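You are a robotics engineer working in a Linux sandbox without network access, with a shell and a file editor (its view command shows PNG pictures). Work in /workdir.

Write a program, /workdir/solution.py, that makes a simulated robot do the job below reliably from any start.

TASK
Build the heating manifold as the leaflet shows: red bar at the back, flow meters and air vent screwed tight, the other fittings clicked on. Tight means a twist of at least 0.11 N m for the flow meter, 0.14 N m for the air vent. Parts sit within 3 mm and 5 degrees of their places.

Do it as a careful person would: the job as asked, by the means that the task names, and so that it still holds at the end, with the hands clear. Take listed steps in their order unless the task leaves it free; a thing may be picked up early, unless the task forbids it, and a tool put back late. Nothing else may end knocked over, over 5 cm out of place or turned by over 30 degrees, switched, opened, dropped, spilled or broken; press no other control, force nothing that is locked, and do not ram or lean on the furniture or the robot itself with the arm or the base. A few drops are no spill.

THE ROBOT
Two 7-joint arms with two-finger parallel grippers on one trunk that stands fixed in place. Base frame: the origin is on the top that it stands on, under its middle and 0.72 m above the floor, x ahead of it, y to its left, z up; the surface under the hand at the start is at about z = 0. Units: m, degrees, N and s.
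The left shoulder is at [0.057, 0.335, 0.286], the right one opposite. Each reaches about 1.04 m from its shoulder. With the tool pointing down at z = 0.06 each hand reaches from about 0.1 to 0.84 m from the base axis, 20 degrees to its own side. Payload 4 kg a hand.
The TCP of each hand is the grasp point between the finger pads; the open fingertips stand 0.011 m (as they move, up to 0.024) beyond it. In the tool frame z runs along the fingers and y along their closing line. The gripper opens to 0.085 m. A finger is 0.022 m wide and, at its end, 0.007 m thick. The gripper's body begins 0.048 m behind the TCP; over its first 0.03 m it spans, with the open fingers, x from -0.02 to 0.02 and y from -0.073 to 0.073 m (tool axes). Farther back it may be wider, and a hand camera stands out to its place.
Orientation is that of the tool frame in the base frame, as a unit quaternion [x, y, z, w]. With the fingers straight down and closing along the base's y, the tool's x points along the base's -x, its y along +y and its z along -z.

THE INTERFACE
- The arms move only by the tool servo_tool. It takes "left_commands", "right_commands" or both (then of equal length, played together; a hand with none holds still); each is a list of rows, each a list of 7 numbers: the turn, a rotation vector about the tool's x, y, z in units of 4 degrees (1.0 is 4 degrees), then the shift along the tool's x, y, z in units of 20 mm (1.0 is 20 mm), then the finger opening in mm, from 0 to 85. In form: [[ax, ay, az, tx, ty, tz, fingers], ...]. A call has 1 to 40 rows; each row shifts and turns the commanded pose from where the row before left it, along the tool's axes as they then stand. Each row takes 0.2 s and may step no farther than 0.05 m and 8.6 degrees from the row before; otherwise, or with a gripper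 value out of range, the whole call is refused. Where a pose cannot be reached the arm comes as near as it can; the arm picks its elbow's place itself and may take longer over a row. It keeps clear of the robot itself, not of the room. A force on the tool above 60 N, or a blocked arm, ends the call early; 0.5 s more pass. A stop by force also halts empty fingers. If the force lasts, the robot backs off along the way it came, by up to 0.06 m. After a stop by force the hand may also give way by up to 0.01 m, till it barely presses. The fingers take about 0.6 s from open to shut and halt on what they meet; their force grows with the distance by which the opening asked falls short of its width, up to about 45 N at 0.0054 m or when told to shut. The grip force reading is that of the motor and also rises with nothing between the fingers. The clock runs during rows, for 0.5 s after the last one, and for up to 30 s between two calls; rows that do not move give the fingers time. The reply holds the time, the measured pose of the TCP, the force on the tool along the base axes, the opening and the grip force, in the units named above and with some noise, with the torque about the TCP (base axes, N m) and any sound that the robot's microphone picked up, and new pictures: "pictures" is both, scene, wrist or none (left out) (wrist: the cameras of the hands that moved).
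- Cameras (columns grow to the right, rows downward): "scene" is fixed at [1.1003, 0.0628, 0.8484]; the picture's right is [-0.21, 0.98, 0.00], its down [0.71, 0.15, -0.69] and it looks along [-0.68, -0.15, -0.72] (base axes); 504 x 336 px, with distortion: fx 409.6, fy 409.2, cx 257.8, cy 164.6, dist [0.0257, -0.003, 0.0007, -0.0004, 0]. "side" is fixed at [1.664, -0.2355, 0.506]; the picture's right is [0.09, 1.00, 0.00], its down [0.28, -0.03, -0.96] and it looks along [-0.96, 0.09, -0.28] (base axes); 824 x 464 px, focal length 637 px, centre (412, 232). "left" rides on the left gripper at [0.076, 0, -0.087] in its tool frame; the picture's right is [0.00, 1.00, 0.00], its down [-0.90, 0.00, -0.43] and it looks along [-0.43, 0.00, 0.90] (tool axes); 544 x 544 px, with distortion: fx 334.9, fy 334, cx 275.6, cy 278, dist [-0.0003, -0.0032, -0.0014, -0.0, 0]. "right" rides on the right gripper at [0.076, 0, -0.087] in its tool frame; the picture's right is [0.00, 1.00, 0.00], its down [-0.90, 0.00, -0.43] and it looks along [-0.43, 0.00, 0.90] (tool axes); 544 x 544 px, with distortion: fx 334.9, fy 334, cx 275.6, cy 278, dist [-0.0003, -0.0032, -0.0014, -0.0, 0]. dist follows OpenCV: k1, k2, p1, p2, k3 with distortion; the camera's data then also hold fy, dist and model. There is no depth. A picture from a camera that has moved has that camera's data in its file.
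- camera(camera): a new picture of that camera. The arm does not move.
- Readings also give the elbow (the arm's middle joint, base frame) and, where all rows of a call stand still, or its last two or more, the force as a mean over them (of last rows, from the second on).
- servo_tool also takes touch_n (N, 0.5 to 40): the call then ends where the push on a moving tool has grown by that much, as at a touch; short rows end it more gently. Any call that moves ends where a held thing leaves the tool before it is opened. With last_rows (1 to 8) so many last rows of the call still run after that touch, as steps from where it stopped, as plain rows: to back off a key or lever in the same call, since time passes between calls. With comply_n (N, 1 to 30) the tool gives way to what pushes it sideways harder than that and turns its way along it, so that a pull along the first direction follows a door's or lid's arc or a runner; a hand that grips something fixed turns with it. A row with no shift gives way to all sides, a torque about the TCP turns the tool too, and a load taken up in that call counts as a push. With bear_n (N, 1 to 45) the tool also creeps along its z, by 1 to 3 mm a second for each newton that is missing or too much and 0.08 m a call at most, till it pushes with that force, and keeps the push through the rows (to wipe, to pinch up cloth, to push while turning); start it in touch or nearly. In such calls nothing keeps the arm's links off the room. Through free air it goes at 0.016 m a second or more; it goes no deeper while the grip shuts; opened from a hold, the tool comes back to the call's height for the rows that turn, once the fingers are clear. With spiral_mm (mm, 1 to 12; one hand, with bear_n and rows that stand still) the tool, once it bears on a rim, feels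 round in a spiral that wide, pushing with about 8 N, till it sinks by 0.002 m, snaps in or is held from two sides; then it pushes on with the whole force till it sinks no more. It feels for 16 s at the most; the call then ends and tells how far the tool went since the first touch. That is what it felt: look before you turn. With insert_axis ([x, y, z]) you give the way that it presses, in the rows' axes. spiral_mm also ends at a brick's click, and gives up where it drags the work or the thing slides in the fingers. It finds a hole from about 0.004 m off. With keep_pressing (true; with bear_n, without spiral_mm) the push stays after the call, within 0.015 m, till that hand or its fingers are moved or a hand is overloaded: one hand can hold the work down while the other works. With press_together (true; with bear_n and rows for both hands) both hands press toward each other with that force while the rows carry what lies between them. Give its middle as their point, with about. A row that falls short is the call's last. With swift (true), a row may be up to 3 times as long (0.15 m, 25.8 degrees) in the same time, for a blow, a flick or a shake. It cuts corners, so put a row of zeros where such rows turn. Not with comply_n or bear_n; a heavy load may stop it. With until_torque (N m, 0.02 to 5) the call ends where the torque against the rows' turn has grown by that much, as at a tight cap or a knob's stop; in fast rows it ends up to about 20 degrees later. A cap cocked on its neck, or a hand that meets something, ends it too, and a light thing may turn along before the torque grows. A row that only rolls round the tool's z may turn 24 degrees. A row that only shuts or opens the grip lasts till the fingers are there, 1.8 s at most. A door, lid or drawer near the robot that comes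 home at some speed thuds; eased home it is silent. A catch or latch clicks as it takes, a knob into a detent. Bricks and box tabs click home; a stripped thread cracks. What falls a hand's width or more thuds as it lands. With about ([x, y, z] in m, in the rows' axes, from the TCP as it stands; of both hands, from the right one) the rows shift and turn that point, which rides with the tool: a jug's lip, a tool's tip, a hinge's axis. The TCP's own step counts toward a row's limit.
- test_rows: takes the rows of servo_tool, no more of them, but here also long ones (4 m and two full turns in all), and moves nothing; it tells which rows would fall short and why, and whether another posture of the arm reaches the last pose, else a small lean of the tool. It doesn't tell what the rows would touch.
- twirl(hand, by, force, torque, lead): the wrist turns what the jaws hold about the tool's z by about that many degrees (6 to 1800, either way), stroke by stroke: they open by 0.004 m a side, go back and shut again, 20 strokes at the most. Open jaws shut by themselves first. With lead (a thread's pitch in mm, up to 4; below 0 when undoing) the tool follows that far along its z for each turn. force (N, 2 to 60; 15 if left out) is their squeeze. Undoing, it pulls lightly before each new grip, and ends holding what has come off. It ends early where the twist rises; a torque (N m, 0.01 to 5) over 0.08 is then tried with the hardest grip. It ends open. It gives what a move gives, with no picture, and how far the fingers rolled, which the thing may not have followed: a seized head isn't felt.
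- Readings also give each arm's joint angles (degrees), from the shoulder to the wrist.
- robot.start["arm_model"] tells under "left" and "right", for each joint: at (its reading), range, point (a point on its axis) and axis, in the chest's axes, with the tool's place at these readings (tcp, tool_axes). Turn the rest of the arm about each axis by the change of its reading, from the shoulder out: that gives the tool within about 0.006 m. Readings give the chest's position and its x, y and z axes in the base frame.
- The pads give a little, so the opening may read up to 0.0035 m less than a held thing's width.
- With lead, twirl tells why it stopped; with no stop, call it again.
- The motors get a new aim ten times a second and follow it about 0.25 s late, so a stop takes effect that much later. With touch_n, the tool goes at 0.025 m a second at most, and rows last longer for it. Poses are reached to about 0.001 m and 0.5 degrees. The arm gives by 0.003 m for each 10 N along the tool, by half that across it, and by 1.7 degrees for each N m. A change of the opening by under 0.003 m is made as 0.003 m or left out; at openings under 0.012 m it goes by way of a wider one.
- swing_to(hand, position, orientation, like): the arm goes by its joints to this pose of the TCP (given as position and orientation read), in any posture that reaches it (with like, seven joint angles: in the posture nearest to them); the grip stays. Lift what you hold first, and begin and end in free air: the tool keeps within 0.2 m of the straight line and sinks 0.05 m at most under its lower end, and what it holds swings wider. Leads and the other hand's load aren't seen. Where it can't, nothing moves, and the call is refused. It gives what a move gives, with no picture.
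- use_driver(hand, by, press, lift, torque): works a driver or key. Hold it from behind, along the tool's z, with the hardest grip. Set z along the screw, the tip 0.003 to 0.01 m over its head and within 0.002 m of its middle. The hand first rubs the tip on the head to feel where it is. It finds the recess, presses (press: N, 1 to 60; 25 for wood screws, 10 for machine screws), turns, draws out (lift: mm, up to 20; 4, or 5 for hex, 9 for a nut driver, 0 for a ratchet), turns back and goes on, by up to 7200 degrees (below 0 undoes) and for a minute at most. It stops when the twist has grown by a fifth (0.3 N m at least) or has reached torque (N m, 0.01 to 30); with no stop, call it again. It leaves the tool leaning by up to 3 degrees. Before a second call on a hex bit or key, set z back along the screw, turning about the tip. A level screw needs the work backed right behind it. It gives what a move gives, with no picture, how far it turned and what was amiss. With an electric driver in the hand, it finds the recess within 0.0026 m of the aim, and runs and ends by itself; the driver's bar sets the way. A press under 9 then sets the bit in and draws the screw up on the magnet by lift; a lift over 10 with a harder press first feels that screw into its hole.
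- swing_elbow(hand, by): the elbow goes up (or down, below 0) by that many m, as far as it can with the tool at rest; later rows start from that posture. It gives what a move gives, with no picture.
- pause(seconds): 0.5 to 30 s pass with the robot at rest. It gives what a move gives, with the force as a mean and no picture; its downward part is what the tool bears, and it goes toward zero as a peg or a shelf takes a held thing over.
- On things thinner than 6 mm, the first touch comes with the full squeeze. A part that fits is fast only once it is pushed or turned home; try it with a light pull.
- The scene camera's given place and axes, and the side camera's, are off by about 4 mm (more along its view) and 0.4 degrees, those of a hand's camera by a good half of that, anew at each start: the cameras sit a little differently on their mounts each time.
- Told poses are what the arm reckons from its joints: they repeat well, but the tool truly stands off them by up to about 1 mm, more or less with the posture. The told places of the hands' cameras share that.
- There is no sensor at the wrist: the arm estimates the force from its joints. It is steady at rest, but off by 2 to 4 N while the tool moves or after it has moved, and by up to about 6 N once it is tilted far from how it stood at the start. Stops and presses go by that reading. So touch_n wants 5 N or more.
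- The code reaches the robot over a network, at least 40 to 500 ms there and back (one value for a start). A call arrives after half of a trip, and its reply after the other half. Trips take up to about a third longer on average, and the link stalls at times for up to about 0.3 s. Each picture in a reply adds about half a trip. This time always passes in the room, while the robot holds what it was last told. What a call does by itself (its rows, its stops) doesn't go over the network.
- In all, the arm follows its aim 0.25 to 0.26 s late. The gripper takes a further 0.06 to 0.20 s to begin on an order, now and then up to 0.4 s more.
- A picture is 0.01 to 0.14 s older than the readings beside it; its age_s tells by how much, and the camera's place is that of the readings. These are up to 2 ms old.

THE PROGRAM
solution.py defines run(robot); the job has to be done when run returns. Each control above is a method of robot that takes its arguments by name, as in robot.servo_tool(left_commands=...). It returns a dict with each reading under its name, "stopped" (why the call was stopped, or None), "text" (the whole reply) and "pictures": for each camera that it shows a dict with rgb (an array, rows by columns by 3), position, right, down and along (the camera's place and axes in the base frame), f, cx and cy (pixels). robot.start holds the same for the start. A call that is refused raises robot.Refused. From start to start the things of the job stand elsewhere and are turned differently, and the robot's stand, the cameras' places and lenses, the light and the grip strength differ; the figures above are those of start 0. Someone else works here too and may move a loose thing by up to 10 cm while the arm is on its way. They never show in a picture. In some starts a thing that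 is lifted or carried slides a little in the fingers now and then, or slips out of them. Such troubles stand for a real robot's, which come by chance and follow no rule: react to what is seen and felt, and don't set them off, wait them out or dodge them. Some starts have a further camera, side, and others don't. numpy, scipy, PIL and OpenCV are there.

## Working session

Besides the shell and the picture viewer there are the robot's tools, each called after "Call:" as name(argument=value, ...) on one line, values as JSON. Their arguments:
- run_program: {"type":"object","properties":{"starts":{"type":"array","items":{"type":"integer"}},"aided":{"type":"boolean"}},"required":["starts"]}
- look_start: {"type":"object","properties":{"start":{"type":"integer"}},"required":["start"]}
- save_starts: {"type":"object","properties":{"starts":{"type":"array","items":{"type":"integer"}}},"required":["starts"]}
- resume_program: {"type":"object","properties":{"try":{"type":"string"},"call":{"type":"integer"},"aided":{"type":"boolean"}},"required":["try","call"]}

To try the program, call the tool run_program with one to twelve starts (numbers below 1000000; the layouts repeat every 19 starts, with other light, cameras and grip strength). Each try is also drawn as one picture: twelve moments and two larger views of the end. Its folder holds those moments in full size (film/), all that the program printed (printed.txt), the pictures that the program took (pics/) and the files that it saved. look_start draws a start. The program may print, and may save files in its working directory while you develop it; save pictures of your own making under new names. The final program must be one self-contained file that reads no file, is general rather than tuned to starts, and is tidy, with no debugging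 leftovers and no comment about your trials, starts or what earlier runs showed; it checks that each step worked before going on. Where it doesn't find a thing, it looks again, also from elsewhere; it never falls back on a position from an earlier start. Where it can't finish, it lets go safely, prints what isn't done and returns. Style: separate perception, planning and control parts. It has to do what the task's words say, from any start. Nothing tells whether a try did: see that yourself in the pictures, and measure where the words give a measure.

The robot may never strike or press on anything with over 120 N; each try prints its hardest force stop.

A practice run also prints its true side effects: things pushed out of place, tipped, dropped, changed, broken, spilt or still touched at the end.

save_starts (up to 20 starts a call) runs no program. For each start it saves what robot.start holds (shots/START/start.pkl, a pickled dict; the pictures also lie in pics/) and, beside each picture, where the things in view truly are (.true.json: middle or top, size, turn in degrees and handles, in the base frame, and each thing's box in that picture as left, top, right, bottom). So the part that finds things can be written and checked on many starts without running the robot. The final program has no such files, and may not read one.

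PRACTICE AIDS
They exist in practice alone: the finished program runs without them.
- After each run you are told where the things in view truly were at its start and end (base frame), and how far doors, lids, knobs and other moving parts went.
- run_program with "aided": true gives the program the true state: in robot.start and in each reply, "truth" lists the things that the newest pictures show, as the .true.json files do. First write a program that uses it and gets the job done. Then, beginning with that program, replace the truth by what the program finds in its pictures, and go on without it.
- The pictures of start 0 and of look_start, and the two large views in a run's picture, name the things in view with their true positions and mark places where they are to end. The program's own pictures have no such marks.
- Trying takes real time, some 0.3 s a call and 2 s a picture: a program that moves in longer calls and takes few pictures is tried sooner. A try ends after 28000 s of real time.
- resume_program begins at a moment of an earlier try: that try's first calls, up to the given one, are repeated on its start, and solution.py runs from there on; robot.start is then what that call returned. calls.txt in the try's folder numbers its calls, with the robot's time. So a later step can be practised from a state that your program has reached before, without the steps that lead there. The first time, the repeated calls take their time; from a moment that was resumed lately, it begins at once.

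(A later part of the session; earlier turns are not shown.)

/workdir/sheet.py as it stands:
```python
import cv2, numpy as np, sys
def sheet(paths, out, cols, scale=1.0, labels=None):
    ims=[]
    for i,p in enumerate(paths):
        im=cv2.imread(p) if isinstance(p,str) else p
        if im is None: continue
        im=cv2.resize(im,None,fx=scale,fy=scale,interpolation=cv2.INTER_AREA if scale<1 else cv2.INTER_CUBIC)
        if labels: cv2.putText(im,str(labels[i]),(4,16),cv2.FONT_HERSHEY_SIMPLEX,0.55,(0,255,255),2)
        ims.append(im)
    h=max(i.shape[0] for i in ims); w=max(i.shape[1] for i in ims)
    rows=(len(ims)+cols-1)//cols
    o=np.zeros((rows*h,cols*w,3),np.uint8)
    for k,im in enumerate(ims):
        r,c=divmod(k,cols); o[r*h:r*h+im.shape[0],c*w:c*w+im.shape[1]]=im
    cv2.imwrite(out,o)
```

View /workdir/v/a.png

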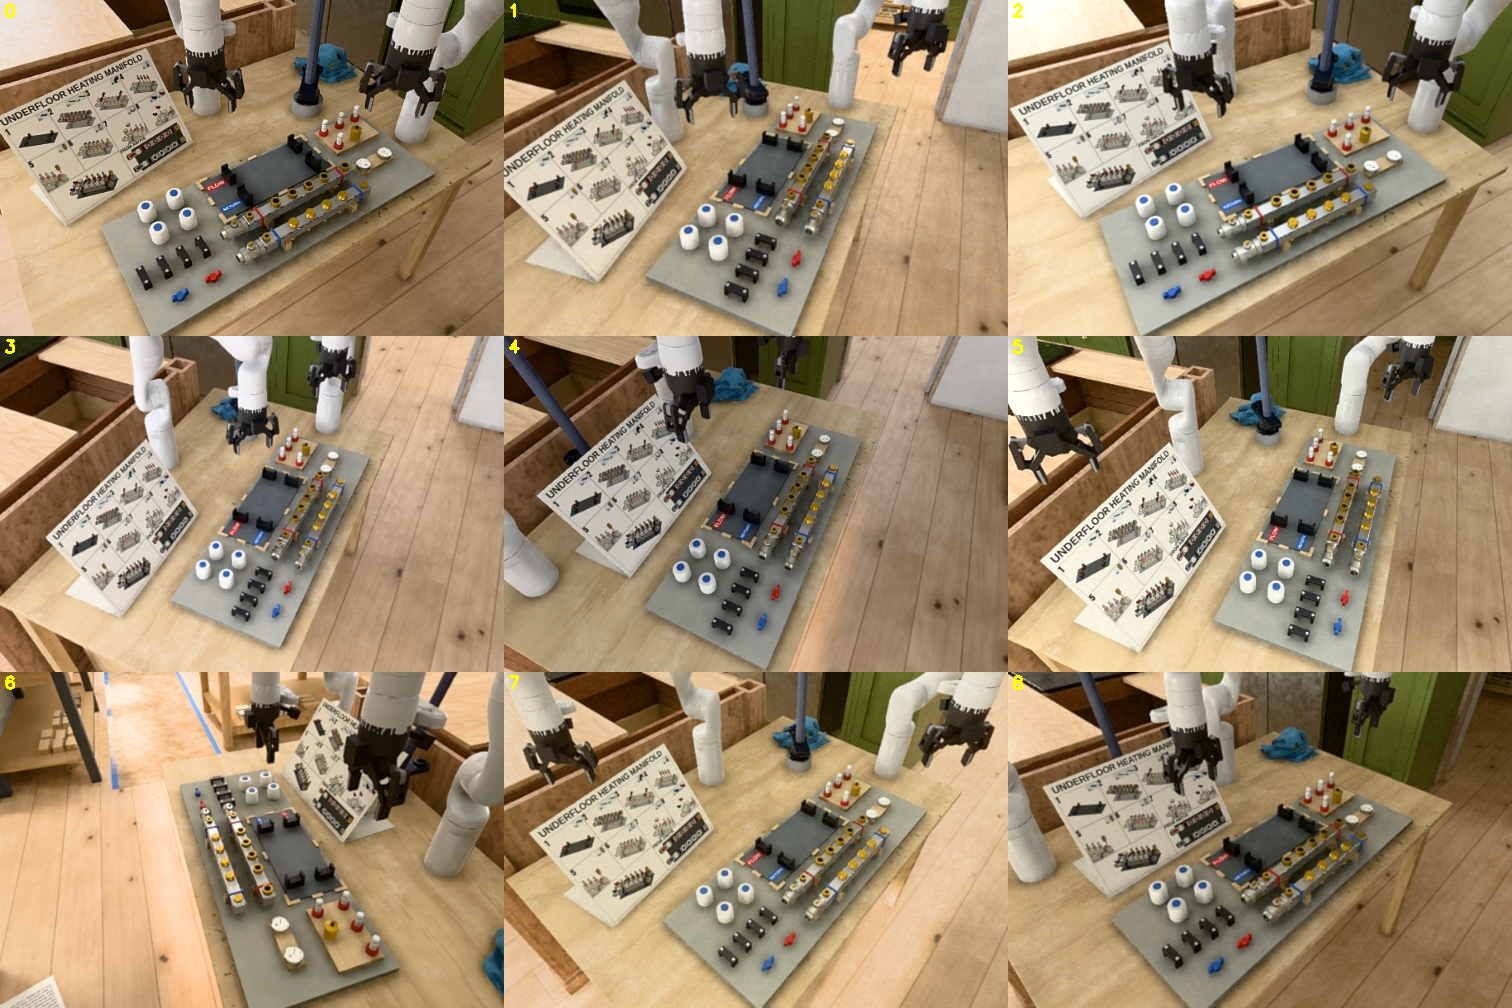

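View /workdir/v/b.png

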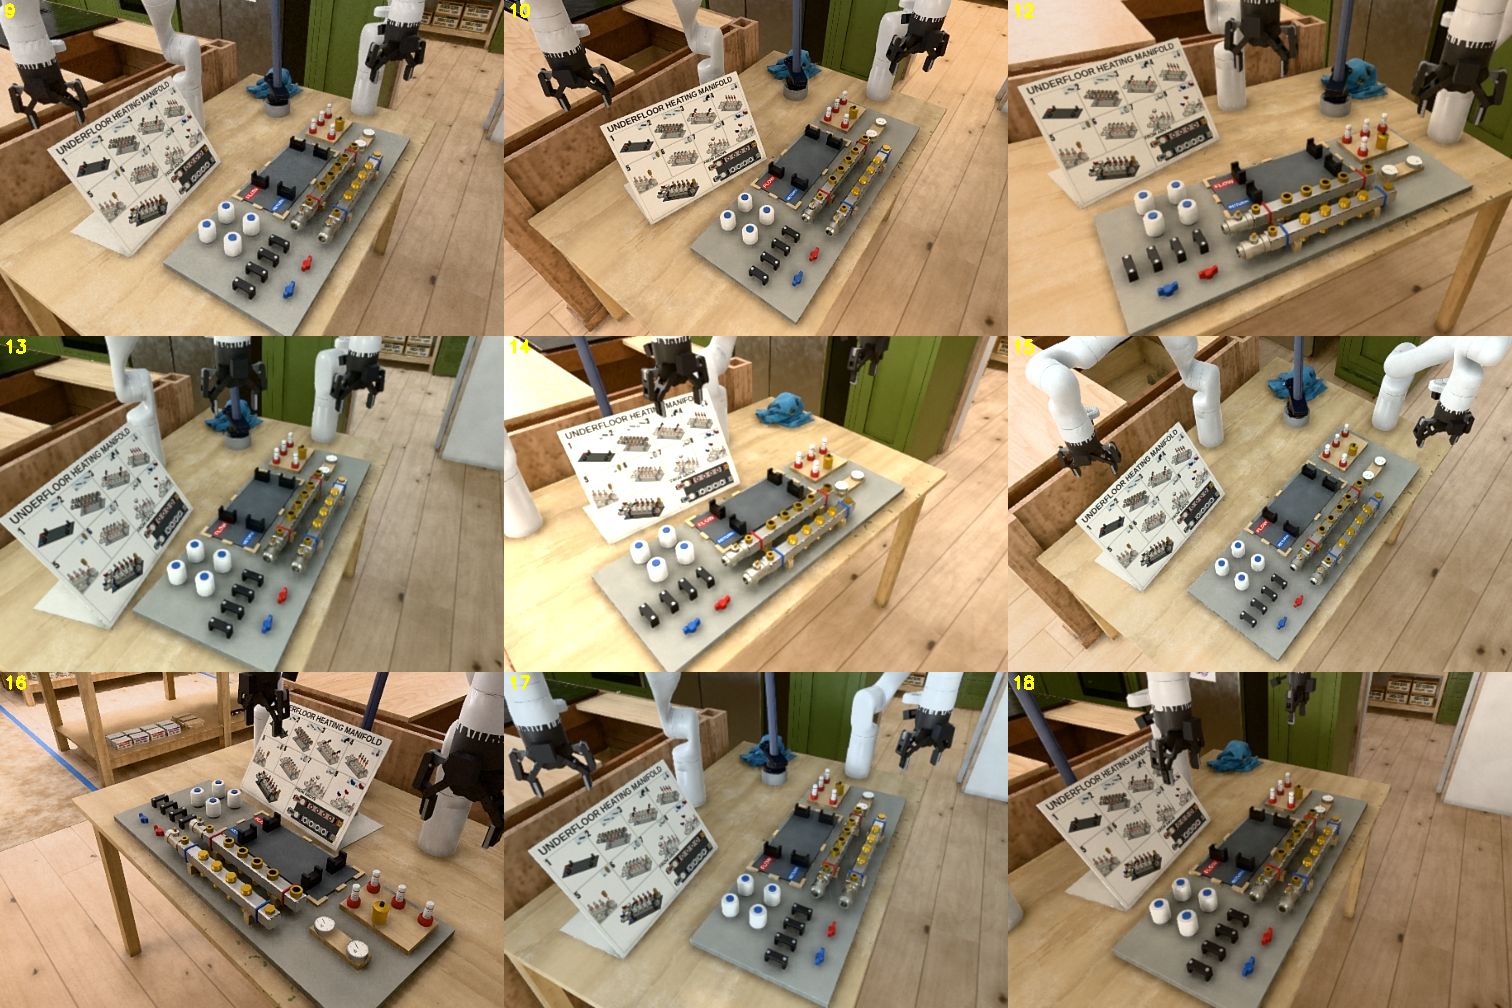

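```bash
cd /workdir; cat > tab.py <<'E'
import json, numpy as np, pickle
for s in range(19):
    if s==11: continue
    T=json.load(open(f'shots/{s}/pics/000_scene.true.json'))['things']
    st=pickle.load(open(f'shots/{s}/start.pkl','rb'))
    fb=[t for t in T if t['name']=='flow bar'][0]
    a=np.radians(fb['yaw']); R=np.array([[np.cos(a),-np.sin(a)],[np.sin(a),np.cos(a)]])
    c=np.array(fb['centre'][:2])
    print('start',s,'flowbar',fb['centre'],fb['yaw'],'cams',list(st['pictures']), 'L',st['left_position'],'R',st['right_position'], 'sh', st['arm_model']['left']['point'][1], st['chest position'])
    if s in (0,1,2,6):
      for t in T:
        p=R.T@(np.array(t['centre'][:2])-c)
        print('   ',t['name'],np.round(p*1000,1),t['centre'][2],t['size'],t['yaw']-fb['yaw'],t['foot_top_z'], {k:v for k,v in t.items() if k not in ('name','centre','size','yaw','tilt','foot_top_z','box')})
E
python3 tab.py
```

```text
start 0 flowbar [0.447, 0.009, 0.056] 135.0 cams ['scene', 'right', 'left', 'side'] L [0.4163, 0.1955, 0.3518] R [0.4225, -0.1812, 0.3054] sh [0.0573, 0.3347, 0.0] [0.0001, -0.0001, 0.2857]
    flow bar [0. 0.] 0.056 [0.389, 0.038, 0.068] 0.0 [0.022, 0.09] {}
    return bar [  0.  -72.1] 0.056 [0.389, 0.038, 0.068] 0.0 [0.022, 0.09] {}
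    bar clamp [-240.4   12.7] 0.031 [0.018, 0.048, 0.026] 0.0 [0.018, 0.044] {}
    bar clamp [-288.5   12.7] 0.031 [0.018, 0.048, 0.026] 0.0 [0.018, 0.044] {}
    bar clamp [-336.6   12.7] 0.031 [0.018, 0.048, 0.026] 0.0 [0.018, 0.044] {}
    bar clamp [-384.7   12.7] 0.031 [0.018, 0.048, 0.026] 0.0 [0.018, 0.044] {}
    flow meter [249.6 167.6] 0.052 [0.028, 0.028, 0.064] 0.0 [0.02, 0.084] {}
    valve actuator [-235.5  169. ] 0.044 [0.04, 0.04, 0.052] 0.0 [0.018, 0.07] {}
    flow meter [311.8 167.6] 0.052 [0.028, 0.028, 0.064] 0.0 [0.02, 0.084] {}
    valve actuator [-310.4  169. ] 0.044 [0.04, 0.04, 0.052] 0.0 [0.018, 0.07] {}
    flow meter [374.1 167.6] 0.052 [0.028, 0.028, 0.064] 0.0 [0.02, 0.084] {}
    valve actuator [-235.5   94. ] 0.044 [0.04, 0.04, 0.052] 0.0 [0.018, 0.07] {}
    flow meter [249.6  99.7] 0.052 [0.028, 0.028, 0.064] 0.0 [0.02, 0.084] {}
    valve actuator [-310.4   94. ] 0.044 [0.04, 0.04, 0.052] 0.0 [0.018, 0.07] {}
    dial thermometer [254.6   2.8] 0.033 [0.04, 0.04, 0.026] 0.0 [0.02, 0.046] {}
    red valve handle [-255.3  -67.2] 0.028 [0.038, 0.016, 0.02] 0.0 [0.018, 0.038] {}
start 1 flowbar [0.483, -0.026, 0.056] 135.0 cams ['scene', 'right', 'left', 'side'] L [0.4885, 0.2381, 0.3185] R [0.4742, -0.2661, 0.2818] sh [0.0581, 0.335, 0.0] [0.0, -0.0001, 0.2857]
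    flow bar [0. 0.] 0.056 [0.389, 0.038, 0.068] 0.0 [0.022, 0.09] {}
    return bar [ -0.  -72.1] 0.056 [0.389, 0.038, 0.068] 0.0 [0.022, 0.09] {}
    bar clamp [-239.7   13.4] 0.031 [0.018, 0.048, 0.026] 0.0 [0.018, 0.044] {}
    bar clamp [-287.8   13.4] 0.031 [0.018, 0.048, 0.026] 0.0 [0.018, 0.044] {}
    bar clamp [-335.9   13.4] 0.031 [0.018, 0.048, 0.026] 0.0 [0.018, 0.044] {}
    bar clamp [-384.    13.4] 0.031 [0.018, 0.048, 0.026] 0.0 [0.018, 0.044] {}
    flow meter [250.3 168.3] 0.052 [0.028, 0.028, 0.064] 0.0 [0.02, 0.084] {}
    valve actuator [-235.5  170.4] 0.044 [0.04, 0.04, 0.052] 0.0 [0.018, 0.07] {}
    flow meter [311.8 167.6] 0.052 [0.028, 0.028, 0.064] 0.0 [0.02, 0.084] {}
    valve actuator [-310.4  170.4] 0.044 [0.04, 0.04, 0.052] 0.0 [0.018, 0.07] {}
    flow meter [373.4 168.3] 0.052 [0.028, 0.028, 0.064] 0.0 [0.02, 0.084] {}
    valve actuator [-235.5   95.5] 0.044 [0.04, 0.04, 0.052] 0.0 [0.018, 0.07] {}
    flow meter [250.3 100.4] 0.052 [0.028, 0.028, 0.064] 0.0 [0.02, 0.084] {}
    valve actuator [-310.4   95.5] 0.044 [0.04, 0.04, 0.052] 0.0 [0.018, 0.07] {}
    dial thermometer [254.6   2.8] 0.033 [0.04, 0.04, 0.026] 0.0 [0.02, 0.046] {}
    red valve handle [-255.3  -67.2] 0.028 [0.038, 0.016, 0.02] 0.0 [0.018, 0.038] {}
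start 2 flowbar [0.518, 0.009, 0.056] 135.0 cams ['scene', 'right', 'left', 'side'] L [0.3962, 0.233, 0.3154] R [0.504, -0.2034, 0.2819] sh [0.0564, 0.334, 0.0] [0.0001, 0.0001, 0.2859]
    flow bar [0. 0.] 0.056 [0.389, 0.038, 0.068] 0.0 [0.022, 0.09] {}
    return bar [  0.  -72.1] 0.056 [0.389, 0.038, 0.068] 0.0 [0.022, 0.09] {}
    bar clamp [-240.4   12.7] 0.031 [0.018, 0.048, 0.026] 0.0 [0.018, 0.044] {}
    bar clamp [-288.5   12.7] 0.031 [0.018, 0.048, 0.026] 0.0 [0.018, 0.044] {}
    bar clamp [-336.6   12.7] 0.031 [0.018, 0.048, 0.026] 0.0 [0.018, 0.044] {}
    bar clamp [-384.7   12.7] 0.031 [0.018, 0.048, 0.026] 0.0 [0.018, 0.044] {}
    flow meter [249.6 167.6] 0.052 [0.028, 0.028, 0.064] 0.0 [0.02, 0.084] {}
    valve actuator [-234.8  169.7] 0.044 [0.04, 0.04, 0.052] 0.0 [0.018, 0.07] {}
    flow meter [311.8 167.6] 0.052 [0.028, 0.028, 0.064] 0.0 [0.02, 0.084] {}
    valve actuator [-309.7  169.7] 0.044 [0.04, 0.04, 0.052] 0.0 [0.018, 0.07] {}
    flow meter [374.1 167.6] 0.052 [0.028, 0.028, 0.064] 0.0 [0.02, 0.084] {}
    valve actuator [-234.8   94.8] 0.044 [0.04, 0.04, 0.052] 0.0 [0.018, 0.07] {}
    flow meter [249.6  99.7] 0.052 [0.028, 0.028, 0.064] 0.0 [0.02, 0.084] {}
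    valve actuator [-309.7   94.8] 0.044 [0.04, 0.04, 0.052] 0.0 [0.018, 0.07] {}
    dial thermometer [254.6   2.8] 0.033 [0.04, 0.04, 0.026] 0.0 [0.02, 0.046] {}
    red valve handle [-255.3  -67.2] 0.028 [0.038, 0.016, 0.02] 0.0 [0.018, 0.038] {}
start 3 flowbar [0.518, 0.01, 0.056] 135.0 cams ['scene', 'right', 'left', 'side'] L [0.3395, 0.1619, 0.3646] R [0.4444, -0.1182, 0.3011] sh [0.0615, 0.3352, 0.0] [-0.0001, -0.0001, 0.2859]
start 4 flowbar [0.573, 0.14, 0.056] 90.0 cams ['scene', 'right', 'left', 'side'] L [0.4297, 0.4336, 0.2646] R [0.3758, 0.0237, 0.3591] sh [0.0627, 0.3347, 0.0] [0.0, -0.0, 0.2857]
start 5 flowbar [0.518, 0.009, 0.056] 135.0 cams ['scene', 'right', 'left', 'side'] L [0.3978, 0.2304, 0.336] R [0.4285, -0.6291, 0.3566] sh [0.0565, 0.3341, 0.0] [-0.0001, -0.0001, 0.2858]
start 6 flowbar [0.573, 0.14, 0.056] 90.0 cams ['scene', 'right', 'left', 'side'] L [0.4224, 0.3994, 0.3614] R [0.4588, -0.0265, 0.2391] sh [0.0615, 0.3352, 0.0] [0.0, 0.0001, 0.2858]
    flow bar [0. 0.] 0.056 [0.389, 0.038, 0.068] 0.0 [0.022, 0.09] {}
    return bar [  0. -72.] 0.056 [0.389, 0.038, 0.068] 0.0 [0.022, 0.09] {}
    bar clamp [-240.   13.] 0.031 [0.018, 0.048, 0.026] 0.0 [0.018, 0.044] {}
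    bar clamp [-288.   13.] 0.031 [0.018, 0.048, 0.026] 0.0 [0.018, 0.044] {}
    bar clamp [-336.   13.] 0.031 [0.018, 0.048, 0.026] 0.0 [0.018, 0.044] {}
    bar clamp [-384.   13.] 0.031 [0.018, 0.048, 0.026] 0.0 [0.018, 0.044] {}
    flow meter [250. 168.] 0.052 [0.028, 0.028, 0.064] 0.0 [0.02, 0.084] {}
    valve actuator [-235.  170.] 0.044 [0.04, 0.04, 0.052] 0.0 [0.018, 0.07] {}
    flow meter [312. 168.] 0.052 [0.028, 0.028, 0.064] 0.0 [0.02, 0.084] {}
    valve actuator [-310.  170.] 0.044 [0.04, 0.04, 0.052] 0.0 [0.018, 0.07] {}
    flow meter [374. 168.] 0.052 [0.028, 0.028, 0.064] 0.0 [0.02, 0.084] {}
    valve actuator [-235.   95.] 0.044 [0.04, 0.04, 0.052] 0.0 [0.018, 0.07] {}
    flow meter [250. 100.] 0.052 [0.028, 0.028, 0.064] 0.0 [0.02, 0.084] {}
    valve actuator [-310.   95.] 0.044 [0.04, 0.04, 0.052] 0.0 [0.018, 0.07] {}
    dial thermometer [255.   3.] 0.033 [0.04, 0.04, 0.026] 0.0 [0.02, 0.046] {}
    red valve handle [-255.  -67.] 0.028 [0.038, 0.016, 0.02] 0.0 [0.018, 0.038] {}
start 7 flowbar [0.518, 0.01, 0.056] 135.0 cams ['scene', 'right', 'left', 'side'] L [0.4784, 0.2576, 0.3376] R [0.428, -0.6295, 0.2918] sh [0.0569, 0.3344, 0.0] [-0.0002, -0.0, 0.2859]
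start 8 flowbar [0.573, 0.14, 0.056] 90.0 cams ['scene', 'right', 'left', 'side'] L [0.5006, 0.5142, 0.2697] R [0.3761, -0.003, 0.2637] sh [0.0604, 0.3354, 0.0] [0.0, -0.0, 0.2856]
start 9 flowbar [0.518, 0.01, 0.056] 135.0 cams ['scene', 'right', 'left', 'side'] L [0.4196, 0.1881, 0.3021] R [0.4275, -0.6296, 0.2715] sh [0.0597, 0.3354, 0.0] [-0.0001, 0.0001, 0.2857]
start 10 flowbar [0.518, 0.009, 0.056] 135.0 cams ['scene', 'right', 'left', 'side'] L [0.4166, 0.1949, 0.335] R [0.4283, -0.6288, 0.3279] sh [0.0593, 0.3353, 0.0] [-0.0002, 0.0, 0.2857]
start 12 flowbar [0.518, 0.009, 0.056] 135.0 cams ['scene', 'right', 'left', 'side'] L [0.4773, 0.261, 0.2907] R [0.4473, -0.107, 0.322] sh [0.0568, 0.3343, 0.0] [-0.0001, 0.0001, 0.2859]
start 13 flowbar [0.518, 0.009, 0.056] 135.0 cams ['scene', 'right', 'left', 'side'] L [0.4068, 0.2142, 0.2827] R [0.4415, -0.1291, 0.3439] sh [0.0591, 0.3353, 0.0] [-0.0001, 0.0, 0.2858]
start 14 flowbar [0.573, 0.14, 0.056] 90.0 cams ['scene', 'right', 'left', 'side'] L [0.4546, 0.5996, 0.2861] R [0.3757, 0.0076, 0.3533] sh [0.0584, 0.3351, 0.0] [0.0, 0.0001, 0.2858]
start 15 flowbar [0.518, 0.009, 0.056] 135.0 cams ['scene', 'right', 'left', 'side'] L [0.4608, 0.2888, 0.3305] R [0.427, -0.6296, 0.3087] sh [0.0639, 0.3263, 0.0] [0.0001, -0.0001, 0.2858]
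start 16 flowbar [0.523, 0.09, 0.056] 90.0 cams ['scene', 'right', 'left', 'side'] L [0.4512, 0.497, 0.3234] R [0.3765, -0.0026, 0.3081] sh [0.0598, 0.3354, 0.0] [0.0001, -0.0, 0.2859]
start 17 flowbar [0.518, 0.009, 0.056] 135.0 cams ['scene', 'right', 'left', 'side'] L [0.4977, 0.2175, 0.2752] R [0.4266, -0.6294, 0.3163] sh [0.0582, 0.3351, 0.0] [0.0001, 0.0001, 0.2859]
start 18 flowbar [0.573, 0.14, 0.056] 90.0 cams ['scene', 'right', 'left', 'side'] L [0.411, 0.5601, 0.2728] R [0.3759, 0.0024, 0.3025] sh [0.0587, 0.3352, 0.0] [0.0001, -0.0, 0.2859]
```

Call:
look_start(start=16)

```text
time: 0.0
left_position: [0.4512, 0.497, 0.3234]
left_orientation: [0.0, 1.0, 0.0, 0.0]
left_contact_force: [0.0, 0.0, 0.0]
left_torque: [0.0, 0.0, 0.0]
left_finger_gap: 0.0853
left_grasp_force: 0.0
left_joint angles: [-2.2, 16.7, 28.9, 85.3, -8.2, 80.1, -148.5]
left_elbow: [0.1839, 0.341, 0.6882]
right_position: [0.3765, -0.0026, 0.3081]
right_orientation: [0.0, 1.0, 0.001, 0.0]
right_contact_force: [0.0, 0.0, 0.0]
right_torque: [0.0, 0.0, 0.0]
right_finger_gap: 0.0853
right_grasp_force: 0.0
right_joint angles: [44.2, 20.5, -2.3, 81.0, 0.8, 78.4, 133.5]
right_elbow: [0.1689, -0.2309, 0.6801]
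chest position: [0.0001, -0.0, 0.2859]
chest axes: [[1.0, 0.0, 0.0], [0.0, 1.0, 0.0], [0.0, 0.0, 1.0]]
pictures: runs/002_start16/pics/000_scene.png, runs/002_start16/pics/000_right.png, runs/002_start16/pics/000_left.png, runs/002_start16/pics/000_side.png
```

View /workdir/runs/002_start16/pics/000_side.png

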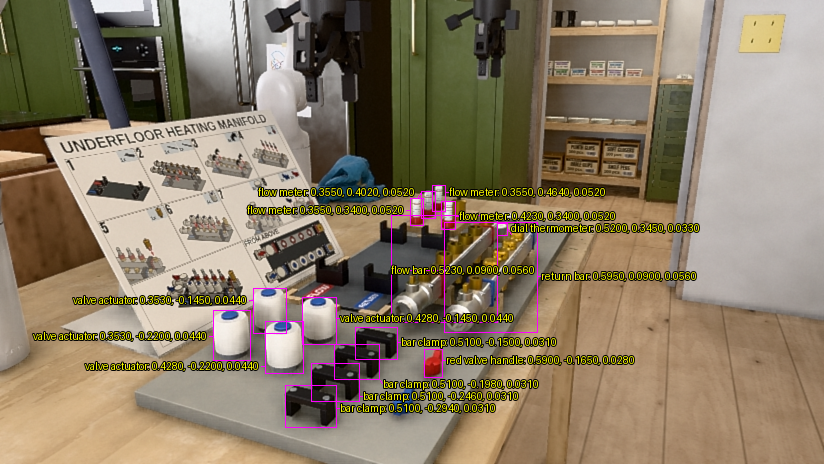

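```bash
cd /workdir; python3 -c "
from sheet import *
S=[4,6,16]
sheet([f'shots/{s}/pics/000_{c}.png' for c in ('left','right') for s in S],'v/a.png',3,1.0)
"
```

```text
(no output)
```

View /workdir/v/a.png

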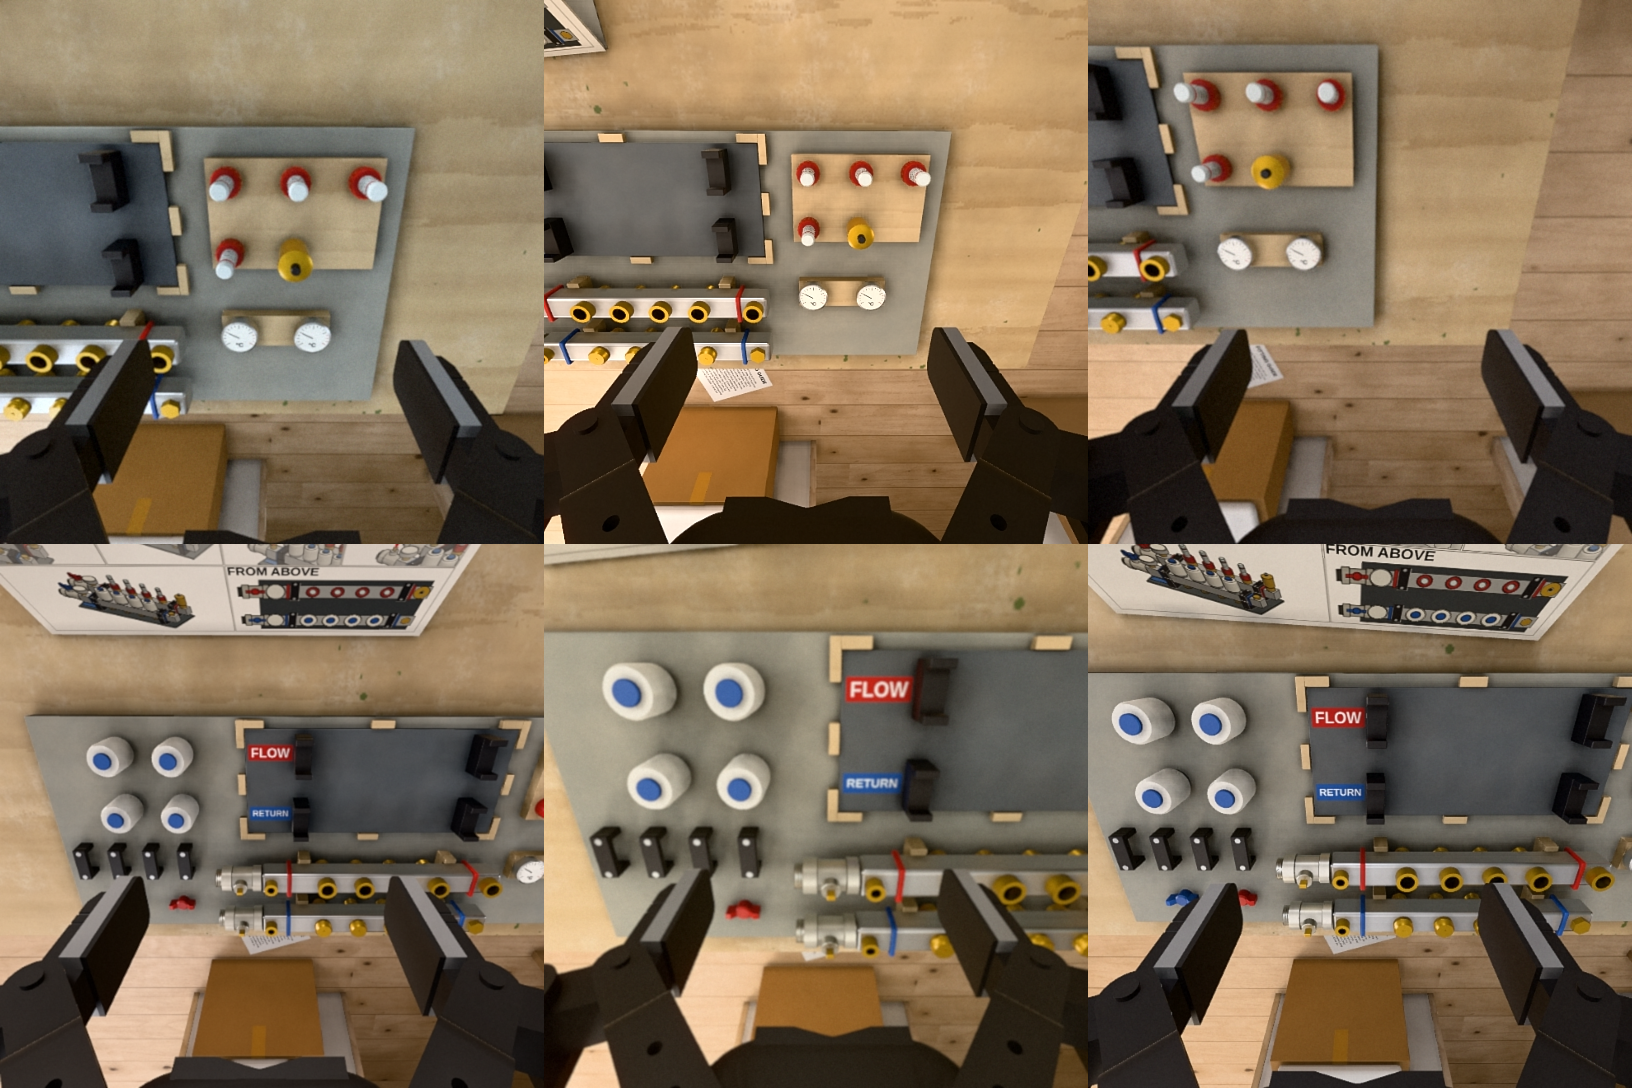

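```bash
cd /workdir; cat > geo.py <<'E'
import cv2, numpy as np, json, pickle
def loadpic(path):
    d=json.load(open(path.replace('.png','.json')))
    d={k:(np.array(v) if isinstance(v,list) else v) for k,v in d.items()}
    d['rgb']=cv2.imread(path)[:,:,::-1].copy()
    return d
def K(p): return np.array([[p['f'],0,p['cx']],[0,p.get('fy',p['f']),p['cy']],[0,0,1.]])
def D(p): return np.array(p.get('dist',np.zeros(5)),float)
def Rc(p):
    R=np.array([p['right'],p['down'],p['along']],float)
    u,_,vt=np.linalg.svd(R); return u@vt
def ray(p,uv):
    n=cv2.undistortPoints(np.array(uv,float).reshape(-1,1,2),K(p),D(p)).reshape(-1,2)
    d=np.c_[n,np.ones(len(n))]@Rc(p)
    return d/np.linalg.norm(d,axis=1,keepdims=True)
def onplane(p,uv,z):
    d=ray(p,uv); o=np.array(p['position'])
    return o+d*((z-o[2])/d[:,2])[:,None]
def proj(p,X):
    Xc=(np.array(X,float).reshape(-1,3)-p['position'])@Rc(p).T
    return cv2.projectPoints(Xc,np.zeros(3),np.zeros(3),K(p),D(p))[0].reshape(-1,2)
def tri(ps,uvs):
    A=np.zeros((3,3));b=np.zeros(3)
    for p,uv in zip(ps,uvs):
        d=ray(p,uv)[0];M=np.eye(3)-np.outer(d,d);A+=M;b+=M@p['position']
    return np.linalg.solve(A,b)
E
python3 -c "
from geo import *
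a=loadpic('shots/0/pics/000_scene.png');b=loadpic('shots/0/pics/000_side.png')
for u,v in [((141,46),(264,154)),((69,224),(182,338)),((192,143),(306,250))]:
    print(tri([a,b],[u,v]))
"

```

```text
[ 0.20157232 -0.44549463  0.27198692]
[ 0.60426442 -0.5392295   0.0023373 ]
[ 0.29834494 -0.32647294  0.05419946]
```

```bash
cd /workdir; mkdir -p dev; cat > dev/lib.py <<'E'
import numpy as np, cv2, pickle
from scipy.spatial.transform import Rotation as Rot
np.set_printoptions(precision=4, suppress=True, linewidth=160)

def down(yaw_deg):
    """tool straight down; yaw = direction of tool y (closing line)"""
    a=np.radians(yaw_deg); y=np.array([np.cos(a),np.sin(a),0]); z=np.array([0,0,-1.])
    return np.c_[np.cross(y,z),y,z]

class Arm:
    def __init__(s,robot,hand):
        s.r=robot; s.h=hand; s.last=robot.start; s.sync(robot.start); s.gap=min(85,robot.start[hand+'_finger_gap']*1000)
    def meas(s,rep=None):
        rep=rep or s.last
        return np.array(rep[s.h+'_position']),Rot.from_quat(rep[s.h+'_orientation']).as_matrix()
    def sync(s,rep):
        s.last=rep; s.p,s.R=s.meas(rep)
    def rows(s,p,R,step=0.04,turn=8.0,gap=None,p0=None,R0=None):
        p0=s.p if p0 is None else p0; R0=s.R if R0 is None else R0
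        gap=s.gap if gap is None else gap
        rv=Rot.from_matrix(R0.T@R).as_rotvec()
        n=max(1,int(np.ceil(np.linalg.norm(p-p0)/step)),int(np.ceil(np.degrees(np.linalg.norm(rv))/turn)))
        out=[];Rk=R0
        for k in range(n):
            out.append([*map(float,np.degrees(rv)/n/4),*map(float,Rk.T@(p-p0)/n/0.02),float(gap)])
            Rk=Rk@Rot.from_rotvec(rv/n).as_matrix()
        return out
    def call(s,rows,**kw):
        rep=s.r.servo_tool(**{s.h+'_commands':rows},**kw); s.gap=rows[-1][6]
        s.sync(rep); return rep
    def move(s,p,R=None,step=0.04,turn=8.0,gap=None,still=0,**kw):
        p=np.array(p,float); R=s.R if R is None else R
        rows=s.rows(p,R,step,turn,gap)
        rows+= [[0]*6+[rows[-1][6]]]*still
        while len(rows)>40:
            s.call(rows[:40]); rows=s.rows(p,R,step,turn,gap)
        rep=s.call(rows,**kw)
        s.err=(s.p-p,np.degrees(Rot.from_matrix(s.R@R.T).as_rotvec()))
        return rep
    def grip(s,gap,**kw): return s.call([[0]*6+[gap]],**kw)
    def swing(s,p,R,like=None):
        kw={} if like is None else {'like':list(map(float,like))}
        rep=s.r.swing_to(hand=s.h,position=list(map(float,p)),orientation=list(map(float,Rot.from_matrix(R).as_quat())),**kw)
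        s.sync(rep); return rep
    def show(s,tag=''):
        l=s.last;h=s.h
        print(tag,'t',l['time'],'p',s.p,'F',l[h+'_contact_force'],'T',l[h+'_torque'],'gap',l[h+'_finger_gap'],l[h+'_grasp_force'],'q',l[h+'_joint angles'],'stop',l['stopped'])
E
cat > dev/e1.py <<'E'
def campose(c,look,up=np.array([0,0,1.])):
    look=look/np.linalg.norm(look); right=np.cross(look,up); right/=np.linalg.norm(right); dn=np.cross(look,right)
    Ct=np.array([[0,1,0],[-0.9032,0,-0.4293],[-0.4293,0,0.9032]])
    R=np.c_[right,dn,look]@Ct
    return c-R@np.array([0.076,0,-0.087]),R
def run(robot):
    print([m for m in dir(robot) if not m.startswith('_')])
    a=Arm(robot,'right')
    n=np.array([0.68*0.87,0.73*0.87,0.5]); c=np.array([0.40,-0.49,0.135]); r=np.array([-0.73,0.68,0]); u=np.cross(n,r)
    print(u)
    first=True
    for du,dv,d in [(0,0,0.32),(-0.12,0.06,0.19),(0,0.06,0.19),(0.12,0.06,0.19),(0.12,-0.04,0.2),(0,-0.04,0.2),(-0.12,-0.04,0.2)]:
        nn=n+np.array([0,0,0.25 if dv<0 else 0.05]); nn/=np.linalg.norm(nn)
        p,R=campose(c+du*r+dv*u+d*nn,-nn)
        p=p+0.02*u
        print(p)
        if first:
            rep=a.swing(p+[0,0,0.08],R); print(rep['text']); first=False
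        rep=a.move(p,R,pictures='wrist'); a.show(); print(a.err)
    print(rep['text'])
    print(rep.keys())
E
cat dev/lib.py dev/e1.py > solution.py
```

```text
(no output)
```

Call:
run_program(starts=[0], aided=true)

```text
start 0: the program crashed; ended at 0 s after 1 calls; force stops 0; side effects: none; picture: runs/003_start0/film.png
truly, at the start (base frame, m): flow bar middle [0.447, 0.009, 0.056], turned 135.0 degrees; return bar middle [0.498, 0.06, 0.056], turned 135.0 degrees; bar clamp middle [0.608, -0.17, 0.031], turned 135.0 degrees; bar clamp middle [0.642, -0.204, 0.031], turned 135.0 degrees; bar clamp middle [0.676, -0.238, 0.031], turned 135.0 degrees; bar clamp middle [0.71, -0.272, 0.031], turned 135.0 degrees; flow meter middle [0.152, 0.067, 0.052], turned 135.0 degrees; valve actuator middle [0.494, -0.277, 0.044], turned 135.0 degrees; flow meter middle [0.108, 0.111, 0.052], turned 135.0 degrees; valve actuator middle [0.547, -0.33, 0.044], turned 135.0 degrees; flow meter middle [0.064, 0.155, 0.052], turned 135.0 degrees; valve actuator middle [0.547, -0.224, 0.044], turned 135.0 degrees; flow meter middle [0.2, 0.115, 0.052], turned 135.0 degrees; valve actuator middle [0.6, -0.277, 0.044], turned 135.0 degrees; dial thermometer middle [0.265, 0.187, 0.033], turned 135.0 degrees; red valve handle middle [0.675, -0.124, 0.028], turned 135.0 degrees
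truly, at the end (base frame, m): flow bar middle [0.447, 0.009, 0.056], turned 135.0 degrees; return bar middle [0.498, 0.06, 0.056], turned 135.0 degrees; bar clamp middle [0.608, -0.17, 0.031], turned 135.0 degrees; bar clamp middle [0.642, -0.204, 0.031], turned 135.0 degrees; bar clamp middle [0.676, -0.238, 0.031], turned 135.0 degrees; bar clamp middle [0.71, -0.272, 0.031], turned 135.0 degrees; flow meter middle [0.152, 0.067, 0.052], turned 135.0 degrees; valve actuator middle [0.494, -0.277, 0.044], turned 135.0 degrees; flow meter middle [0.108, 0.111, 0.052], turned 135.0 degrees; valve actuator middle [0.547, -0.33, 0.044], turned 135.0 degrees; flow meter middle [0.064, 0.155, 0.052], turned 135.0 degrees; valve actuator middle [0.547, -0.224, 0.044], turned 135.0 degrees; flow meter middle [0.2, 0.115, 0.052], turned 135.0 degrees; valve actuator middle [0.6, -0.277, 0.044], turned 135.0 degrees; dial thermometer middle [0.265, 0.187, 0.033], turned 135.0 degrees; red valve handle middle [0.675, -0.124, 0.028], turned 135.0 degrees
['Refused', 'start']
[-0.34   -0.365   0.8659]
[ 0.5248 -0.356   0.2376]
Traceback (most recent call last):
  File "solution.py", line 65, in run
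    rep=a.swing(p+[0,0,0.08],R); print(rep['text']); first=False
  File "solution.py", line 43, in swing
    rep=s.r.swing_to(hand=s.h,position=list(map(float,p)),orientation=list(map(float,Rot.from_matrix(R).as_quat())),**kw)
Refused: it found no way there; nothing moved
```

```bash
cd /workdir; cat >> dev/lib.py <<'E'

class Kin:
    def __init__(s,start,hand):
        m=start['arm_model'][hand]
        C=np.array(start['chest axes']).T; c=np.array(start['chest position'])
        s.at=np.radians(m['at']); s.lim=np.radians(m['range'])
        s.pt=np.array(m['point'])@C.T+c; s.ax=np.array(m['axis'])@C.T; s.ax/=np.linalg.norm(s.ax,axis=1,keepdims=True)
        s.tcp=C@np.array(m['tcp'])+c; s.tR=Rot.from_matrix(C@np.array(m['tool_axes']).T).as_matrix()
    def fk(s,q):
        R=np.eye(3);t=np.zeros(3);P=[];A=[]
        for i in range(7):
            P.append(R@s.pt[i]+t);A.append(R@s.ax[i])
            Ri=cv2.Rodrigues(s.ax[i]*(q[i]-s.at[i]))[0]
            t=t+R@(s.pt[i]-Ri@s.pt[i]);R=R@Ri
        return R@s.tcp+t,R@s.tR,np.array(P),np.array(A)
    def ik(s,p,R,q0,it=60):
        q=np.array(q0,float)
        for _ in range(it):
            pp,RR,P,A=s.fk(q)
            e=np.r_[p-pp,0.3*cv2.Rodrigues(R@RR.T)[0].ravel()]
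            if np.linalg.norm(e)<1e-4: return q,True
            J=np.r_[np.cross(A,pp-P).T,0.3*A.T]
            dq=J.T@np.linalg.solve(J@J.T+1e-4*np.eye(6),e)
            q=np.clip(q+dq*min(1,0.3/np.abs(dq).max()),s.lim[:,0],s.lim[:,1])
        return q,False
def campose(c,look,up=np.array([0,0,1.])):
    look=look/np.linalg.norm(look); right=np.cross(look,up); right/=np.linalg.norm(right); dn=np.cross(look,right)
    Ct=np.array([[0,1,0],[-0.9032,0,-0.4293],[-0.4293,0,0.9032]])
    R=np.c_[right,dn,look]@Ct
    R=Rot.from_matrix(R).as_matrix()
    return c-R@np.array([0.076,0,-0.087]),R
E
cat > t1.py <<'E'
exec(open('dev/lib.py').read())
st=pickle.load(open('shots/0/start.pkl','rb'))
n=np.array([0.68*0.87,0.73*0.87,0.5]); c=np.array([0.40,-0.49,0.135]); r=np.array([-0.73,0.68,0]); u=np.cross(n,r)
for h in ('right','left'):
  k=Kin(st,h)
  for up in (1,-1):
    p,R=campose(c+0.3*n,-n,np.array([0,0,up*1.]))
    print(h,up,p,R[:,2])
    rng=np.random.default_rng(0)
    for i in range(8):
        q,ok=k.ik(p,R,k.at+rng.normal(size=7)*(i>0))
        if ok: print(np.degrees(q).round(0),k.fk(q)[2][3])
E
python3 t1.py
```

```text
right 1 [ 0.5224 -0.3585  0.2024] [-0.6795 -0.7294 -0.0789]
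right -1 [ 0.5012 -0.3814  0.2566] [-0.3874 -0.4158 -0.8228]
[  2.  40. -12.  68.  27. 101.  33.] [ 0.3313 -0.3282  0.6075]
[-143.  -59. -100.   67.  -24.  101.   81.] [ 0.3451 -0.1026  0.4962]
[ 7. 40. -2. 69. 22. 99. 37.] [ 0.327  -0.3046  0.6101]
left 1 [ 0.5224 -0.3585  0.2024] [-0.6795 -0.7294 -0.0789]
left -1 [ 0.5012 -0.3814  0.2566] [-0.3874 -0.4158 -0.8228]
```

```bash
cd /workdir; cat > dev/e1.py <<'E'
def run(robot):
    a=Arm(robot,'right'); k=Kin(robot.start,'right')
    n=np.array([0.68*0.87,0.73*0.87,0.5]); c=np.array([0.40,-0.49,0.135]); r=np.array([-0.73,0.68,0]); u=np.cross(n,r)
    first=True
    for du,dv,d in [(0,0,0.32),(-0.12,0.06,0.19),(0,0.06,0.19),(0.12,0.06,0.19),(0.12,-0.04,0.2),(0,-0.04,0.2),(-0.12,-0.04,0.2)]:
        nn=n+np.array([0,0,0.25 if dv<0 else 0.05]); nn/=np.linalg.norm(nn)
        p,R=campose(c+du*r+dv*u+d*nn,-nn,np.array([0,0,-1.]))
        p=p-0.02*u
        print(p)
        if first:
            rep=a.swing(p+[0,0,0.08],R,like=[2,40,-12,68,27,101,33]); print(rep['text']); first=False
        rep=a.move(p,R,pictures='wrist'); a.show(); print(a.err)
    print(rep['text'])
    print(rep.keys())
E
cat dev/lib.py dev/e1.py > solution.py
```

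```text
(no output)
```

Call:
run_program(starts=[0], aided=true)

```text
start 0: the program ran to its end; ended at 17 s after 8 calls; force stops 0; side effects: none; picture: runs/004_start0/film.png
truly, at the start (base frame, m): flow bar middle [0.447, 0.009, 0.056], turned 135.0 degrees; return bar middle [0.498, 0.06, 0.056], turned 135.0 degrees; bar clamp middle [0.608, -0.17, 0.031], turned 135.0 degrees; bar clamp middle [0.642, -0.204, 0.031], turned 135.0 degrees; bar clamp middle [0.676, -0.238, 0.031], turned 135.0 degrees; bar clamp middle [0.71, -0.272, 0.031], turned 135.0 degrees; flow meter middle [0.152, 0.067, 0.052], turned 135.0 degrees; valve actuator middle [0.494, -0.277, 0.044], turned 135.0 degrees; flow meter middle [0.108, 0.111, 0.052], turned 135.0 degrees; valve actuator middle [0.547, -0.33, 0.044], turned 135.0 degrees; flow meter middle [0.064, 0.155, 0.052], turned 135.0 degrees; valve actuator middle [0.547, -0.224, 0.044], turned 135.0 degrees; flow meter middle [0.2, 0.115, 0.052], turned 135.0 degrees; valve actuator middle [0.6, -0.277, 0.044], turned 135.0 degrees; dial thermometer middle [0.265, 0.187, 0.033], turned 135.0 degrees; red valve handle middle [0.675, -0.124, 0.028], turned 135.0 degrees
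truly, at the end (base frame, m): flow bar middle [0.447, 0.009, 0.056], turned 135.0 degrees; return bar middle [0.498, 0.06, 0.056], turned 135.0 degrees; bar clamp middle [0.608, -0.17, 0.031], turned 135.0 degrees; bar clamp middle [0.642, -0.204, 0.031], turned 135.0 degrees; bar clamp middle [0.676, -0.238, 0.031], turned 135.0 degrees; bar clamp middle [0.71, -0.272, 0.031], turned 135.0 degrees; flow meter middle [0.152, 0.067, 0.052], turned 135.0 degrees; valve actuator middle [0.494, -0.277, 0.044], turned 135.0 degrees; flow meter middle [0.108, 0.111, 0.052], turned 135.0 degrees; valve actuator middle [0.547, -0.33, 0.044], turned 135.0 degrees; flow meter middle [0.064, 0.155, 0.052], turned 135.0 degrees; valve actuator middle [0.547, -0.224, 0.044], turned 135.0 degrees; flow meter middle [0.2, 0.115, 0.052], turned 135.0 degrees; valve actuator middle [0.6, -0.277, 0.044], turned 135.0 degrees; dial thermometer middle [0.265, 0.187, 0.033], turned 135.0 degrees; red valve handle middle [0.675, -0.124, 0.028], turned 135.0 degrees
 -0.1044,  0.0628]))
[ 0.4204 -0.4682  0.2382]
 t 11.1 p [ 0.4207 -0.4696  0.2376] F [-0.2, 0.7, -0.4] T [0.06, -0.43, -0.03] gap 0.0853 0.0 q [-4.1, 28.6, -2.5, 91.2, 24.9, 83.6, 40.7] stop None
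(array([ 0.0003, -0.0014, -0.0006]), array([-0.0211, -0.0601, -0.0217]))
[ 0.3328 -0.3866  0.2382]
 t 12.5 p [ 0.3324 -0.3867  0.2397] F [0.4, 1.4, 0.9] T [0.11, -0.26, -0.14] gap 0.0853 0.1 q [4.5, 18.7, -6.4, 106.9, 20.8, 81.9, 28.1] stop None
(array([-0.0004, -0.0001,  0.0015]), array([-0.0768, -0.3244,  0.2638]))
[ 0.3647 -0.3523  0.1648]
 t 13.7 p [ 0.3642 -0.3521  0.1636] F [-1.0, -0.3, 1.0] T [0.28, -0.53, -0.12] gap 0.0853 0.1 q [4.5, 25.2, -7.4, 110.0, 18.1, 66.8, 24.9] stop None
(array([-0.0005,  0.0002, -0.0012]), array([-0.1932,  0.7248, -0.0709]))
[ 0.4523 -0.4339  0.1648]
 t 15.8 p [ 0.4509 -0.4333  0.1648] F [-0.2, 0.5, -1.3] T [0.17, -0.14, -0.12] gap 0.0853 0.1 q [-4.6, 32.6, -4.3, 95.1, 20.8, 69.9, 37.5] stop None
(array([-0.0014,  0.0006,  0.    ]), array([ 0.1471, -0.2793,  0.0488]))
[ 0.5399 -0.5155  0.1648]
 t 17.3 p [ 0.5394 -0.5166  0.1649] F [-1.4, 0.1, -0.8] T [0.14, -0.41, -0.18] gap 0.0853 0.1 q [-11.1, 44.1, -2.5, 72.4, 21.5, 78.4, 48.9] stop None
(array([-0.0005, -0.0011,  0.0001]), array([ 0.1754,  0.0998, -0.2284]))
time: 17.3
left_position: [0.4163, 0.1956, 0.3517]
left_orientation: [0.0, 1.0, 0.0, 0.0]
left_contact_force: [-0.3, 0.3, -0.4]
left_torque: [-0.02, -0.07, 0.01]
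left_finger_gap: 0.0853
left_grasp_force: 0.0
left_joint angles: [-29.8, 23.4, -74.1, 86.3, 22.5, 87.2, 135.8]
left_elbow: [0.1949, 0.4189, 0.674]
right_position: [0.5394, -0.5166, 0.1649]
right_orientation: [0.898, 0.389, -0.189, 0.08]
right_contact_force: [-1.4, 0.1, -0.8]
right_torque: [0.14, -0.41, -0.18]
right_finger_gap: 0.0853
right_grasp_force: 0.1
right_joint angles: [-11.1, 44.1, -2.5, 72.4, 21.5, 78.4, 48.9]
right_elbow: [0.3463, -0.392, 0.588]
right joints allow a turn about the tool's z of: [280.0, -140.0]
chest position: [0.0001, -0.0001, 0.2857]
chest axes: [[1.0, 0.0, 0.0], [0.0, 1.0, 0.0], [0.0, 0.0, 1.0]]
dict_keys(['stopped', 'text', 'time', 'left_position', 'left_orientation', 'left_contact_force', 'left_torque', 'left_finger_gap', 'left_grasp_force', 'left_joint angles', 'left_elbow', 'right_position', 'right_orientation', 'right_contact_force', 'right_torque', 'right_finger_gap', 'right_grasp_force', 'right_joint angles', 'right_elbow', "right joints allow a turn about the tool's z of", 'chest position', 'chest axes', 'truth', 'pictures'])
```

```bash
cd /workdir; ls runs/004_start0 runs/004_start0/pics; cat runs/004_start0/calls.txt | cut -c1-200; python3 -c "
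from sheet import *
import glob
f=sorted(glob.glob('runs/004_start0/pics/*right.png'))
ims=[cv2.imread(x)[::-1,::-1].copy() for x in f[1:]]
cv2.imwrite('v/b.png',cv2.resize(ims[0],None,fx=2.5,fy=2.5,interpolation=cv2.INTER_CUBIC))
sheet([ims[i] for i in (1,2,3,6,5,4)],'v/a.png',3,1.2)
"
```

```text
runs/004_start0:
calls.txt
film
film.png
pics
printed.txt
solution.py

runs/004_start0/pics:
000_left.json
000_left.png
000_right.json
000_right.png
000_scene.json
000_scene.png
000_side.json
000_side.png
003_right.json
003_right.png
004_right.json
004_right.png
005_right.json
005_right.png
007_right.json
007_right.png
008_right.json
008_right.png
009_right.json
009_right.png
010_right.json
010_right.png
1 5.8 s swing_to
2 6.8 s servo_tool
3 9.1 s servo_tool
4 11.1 s servo_tool
5 12.5 s servo_tool
6 13.7 s servo_tool
7 15.8 s servo_tool
8 17.3 s servo_tool
```

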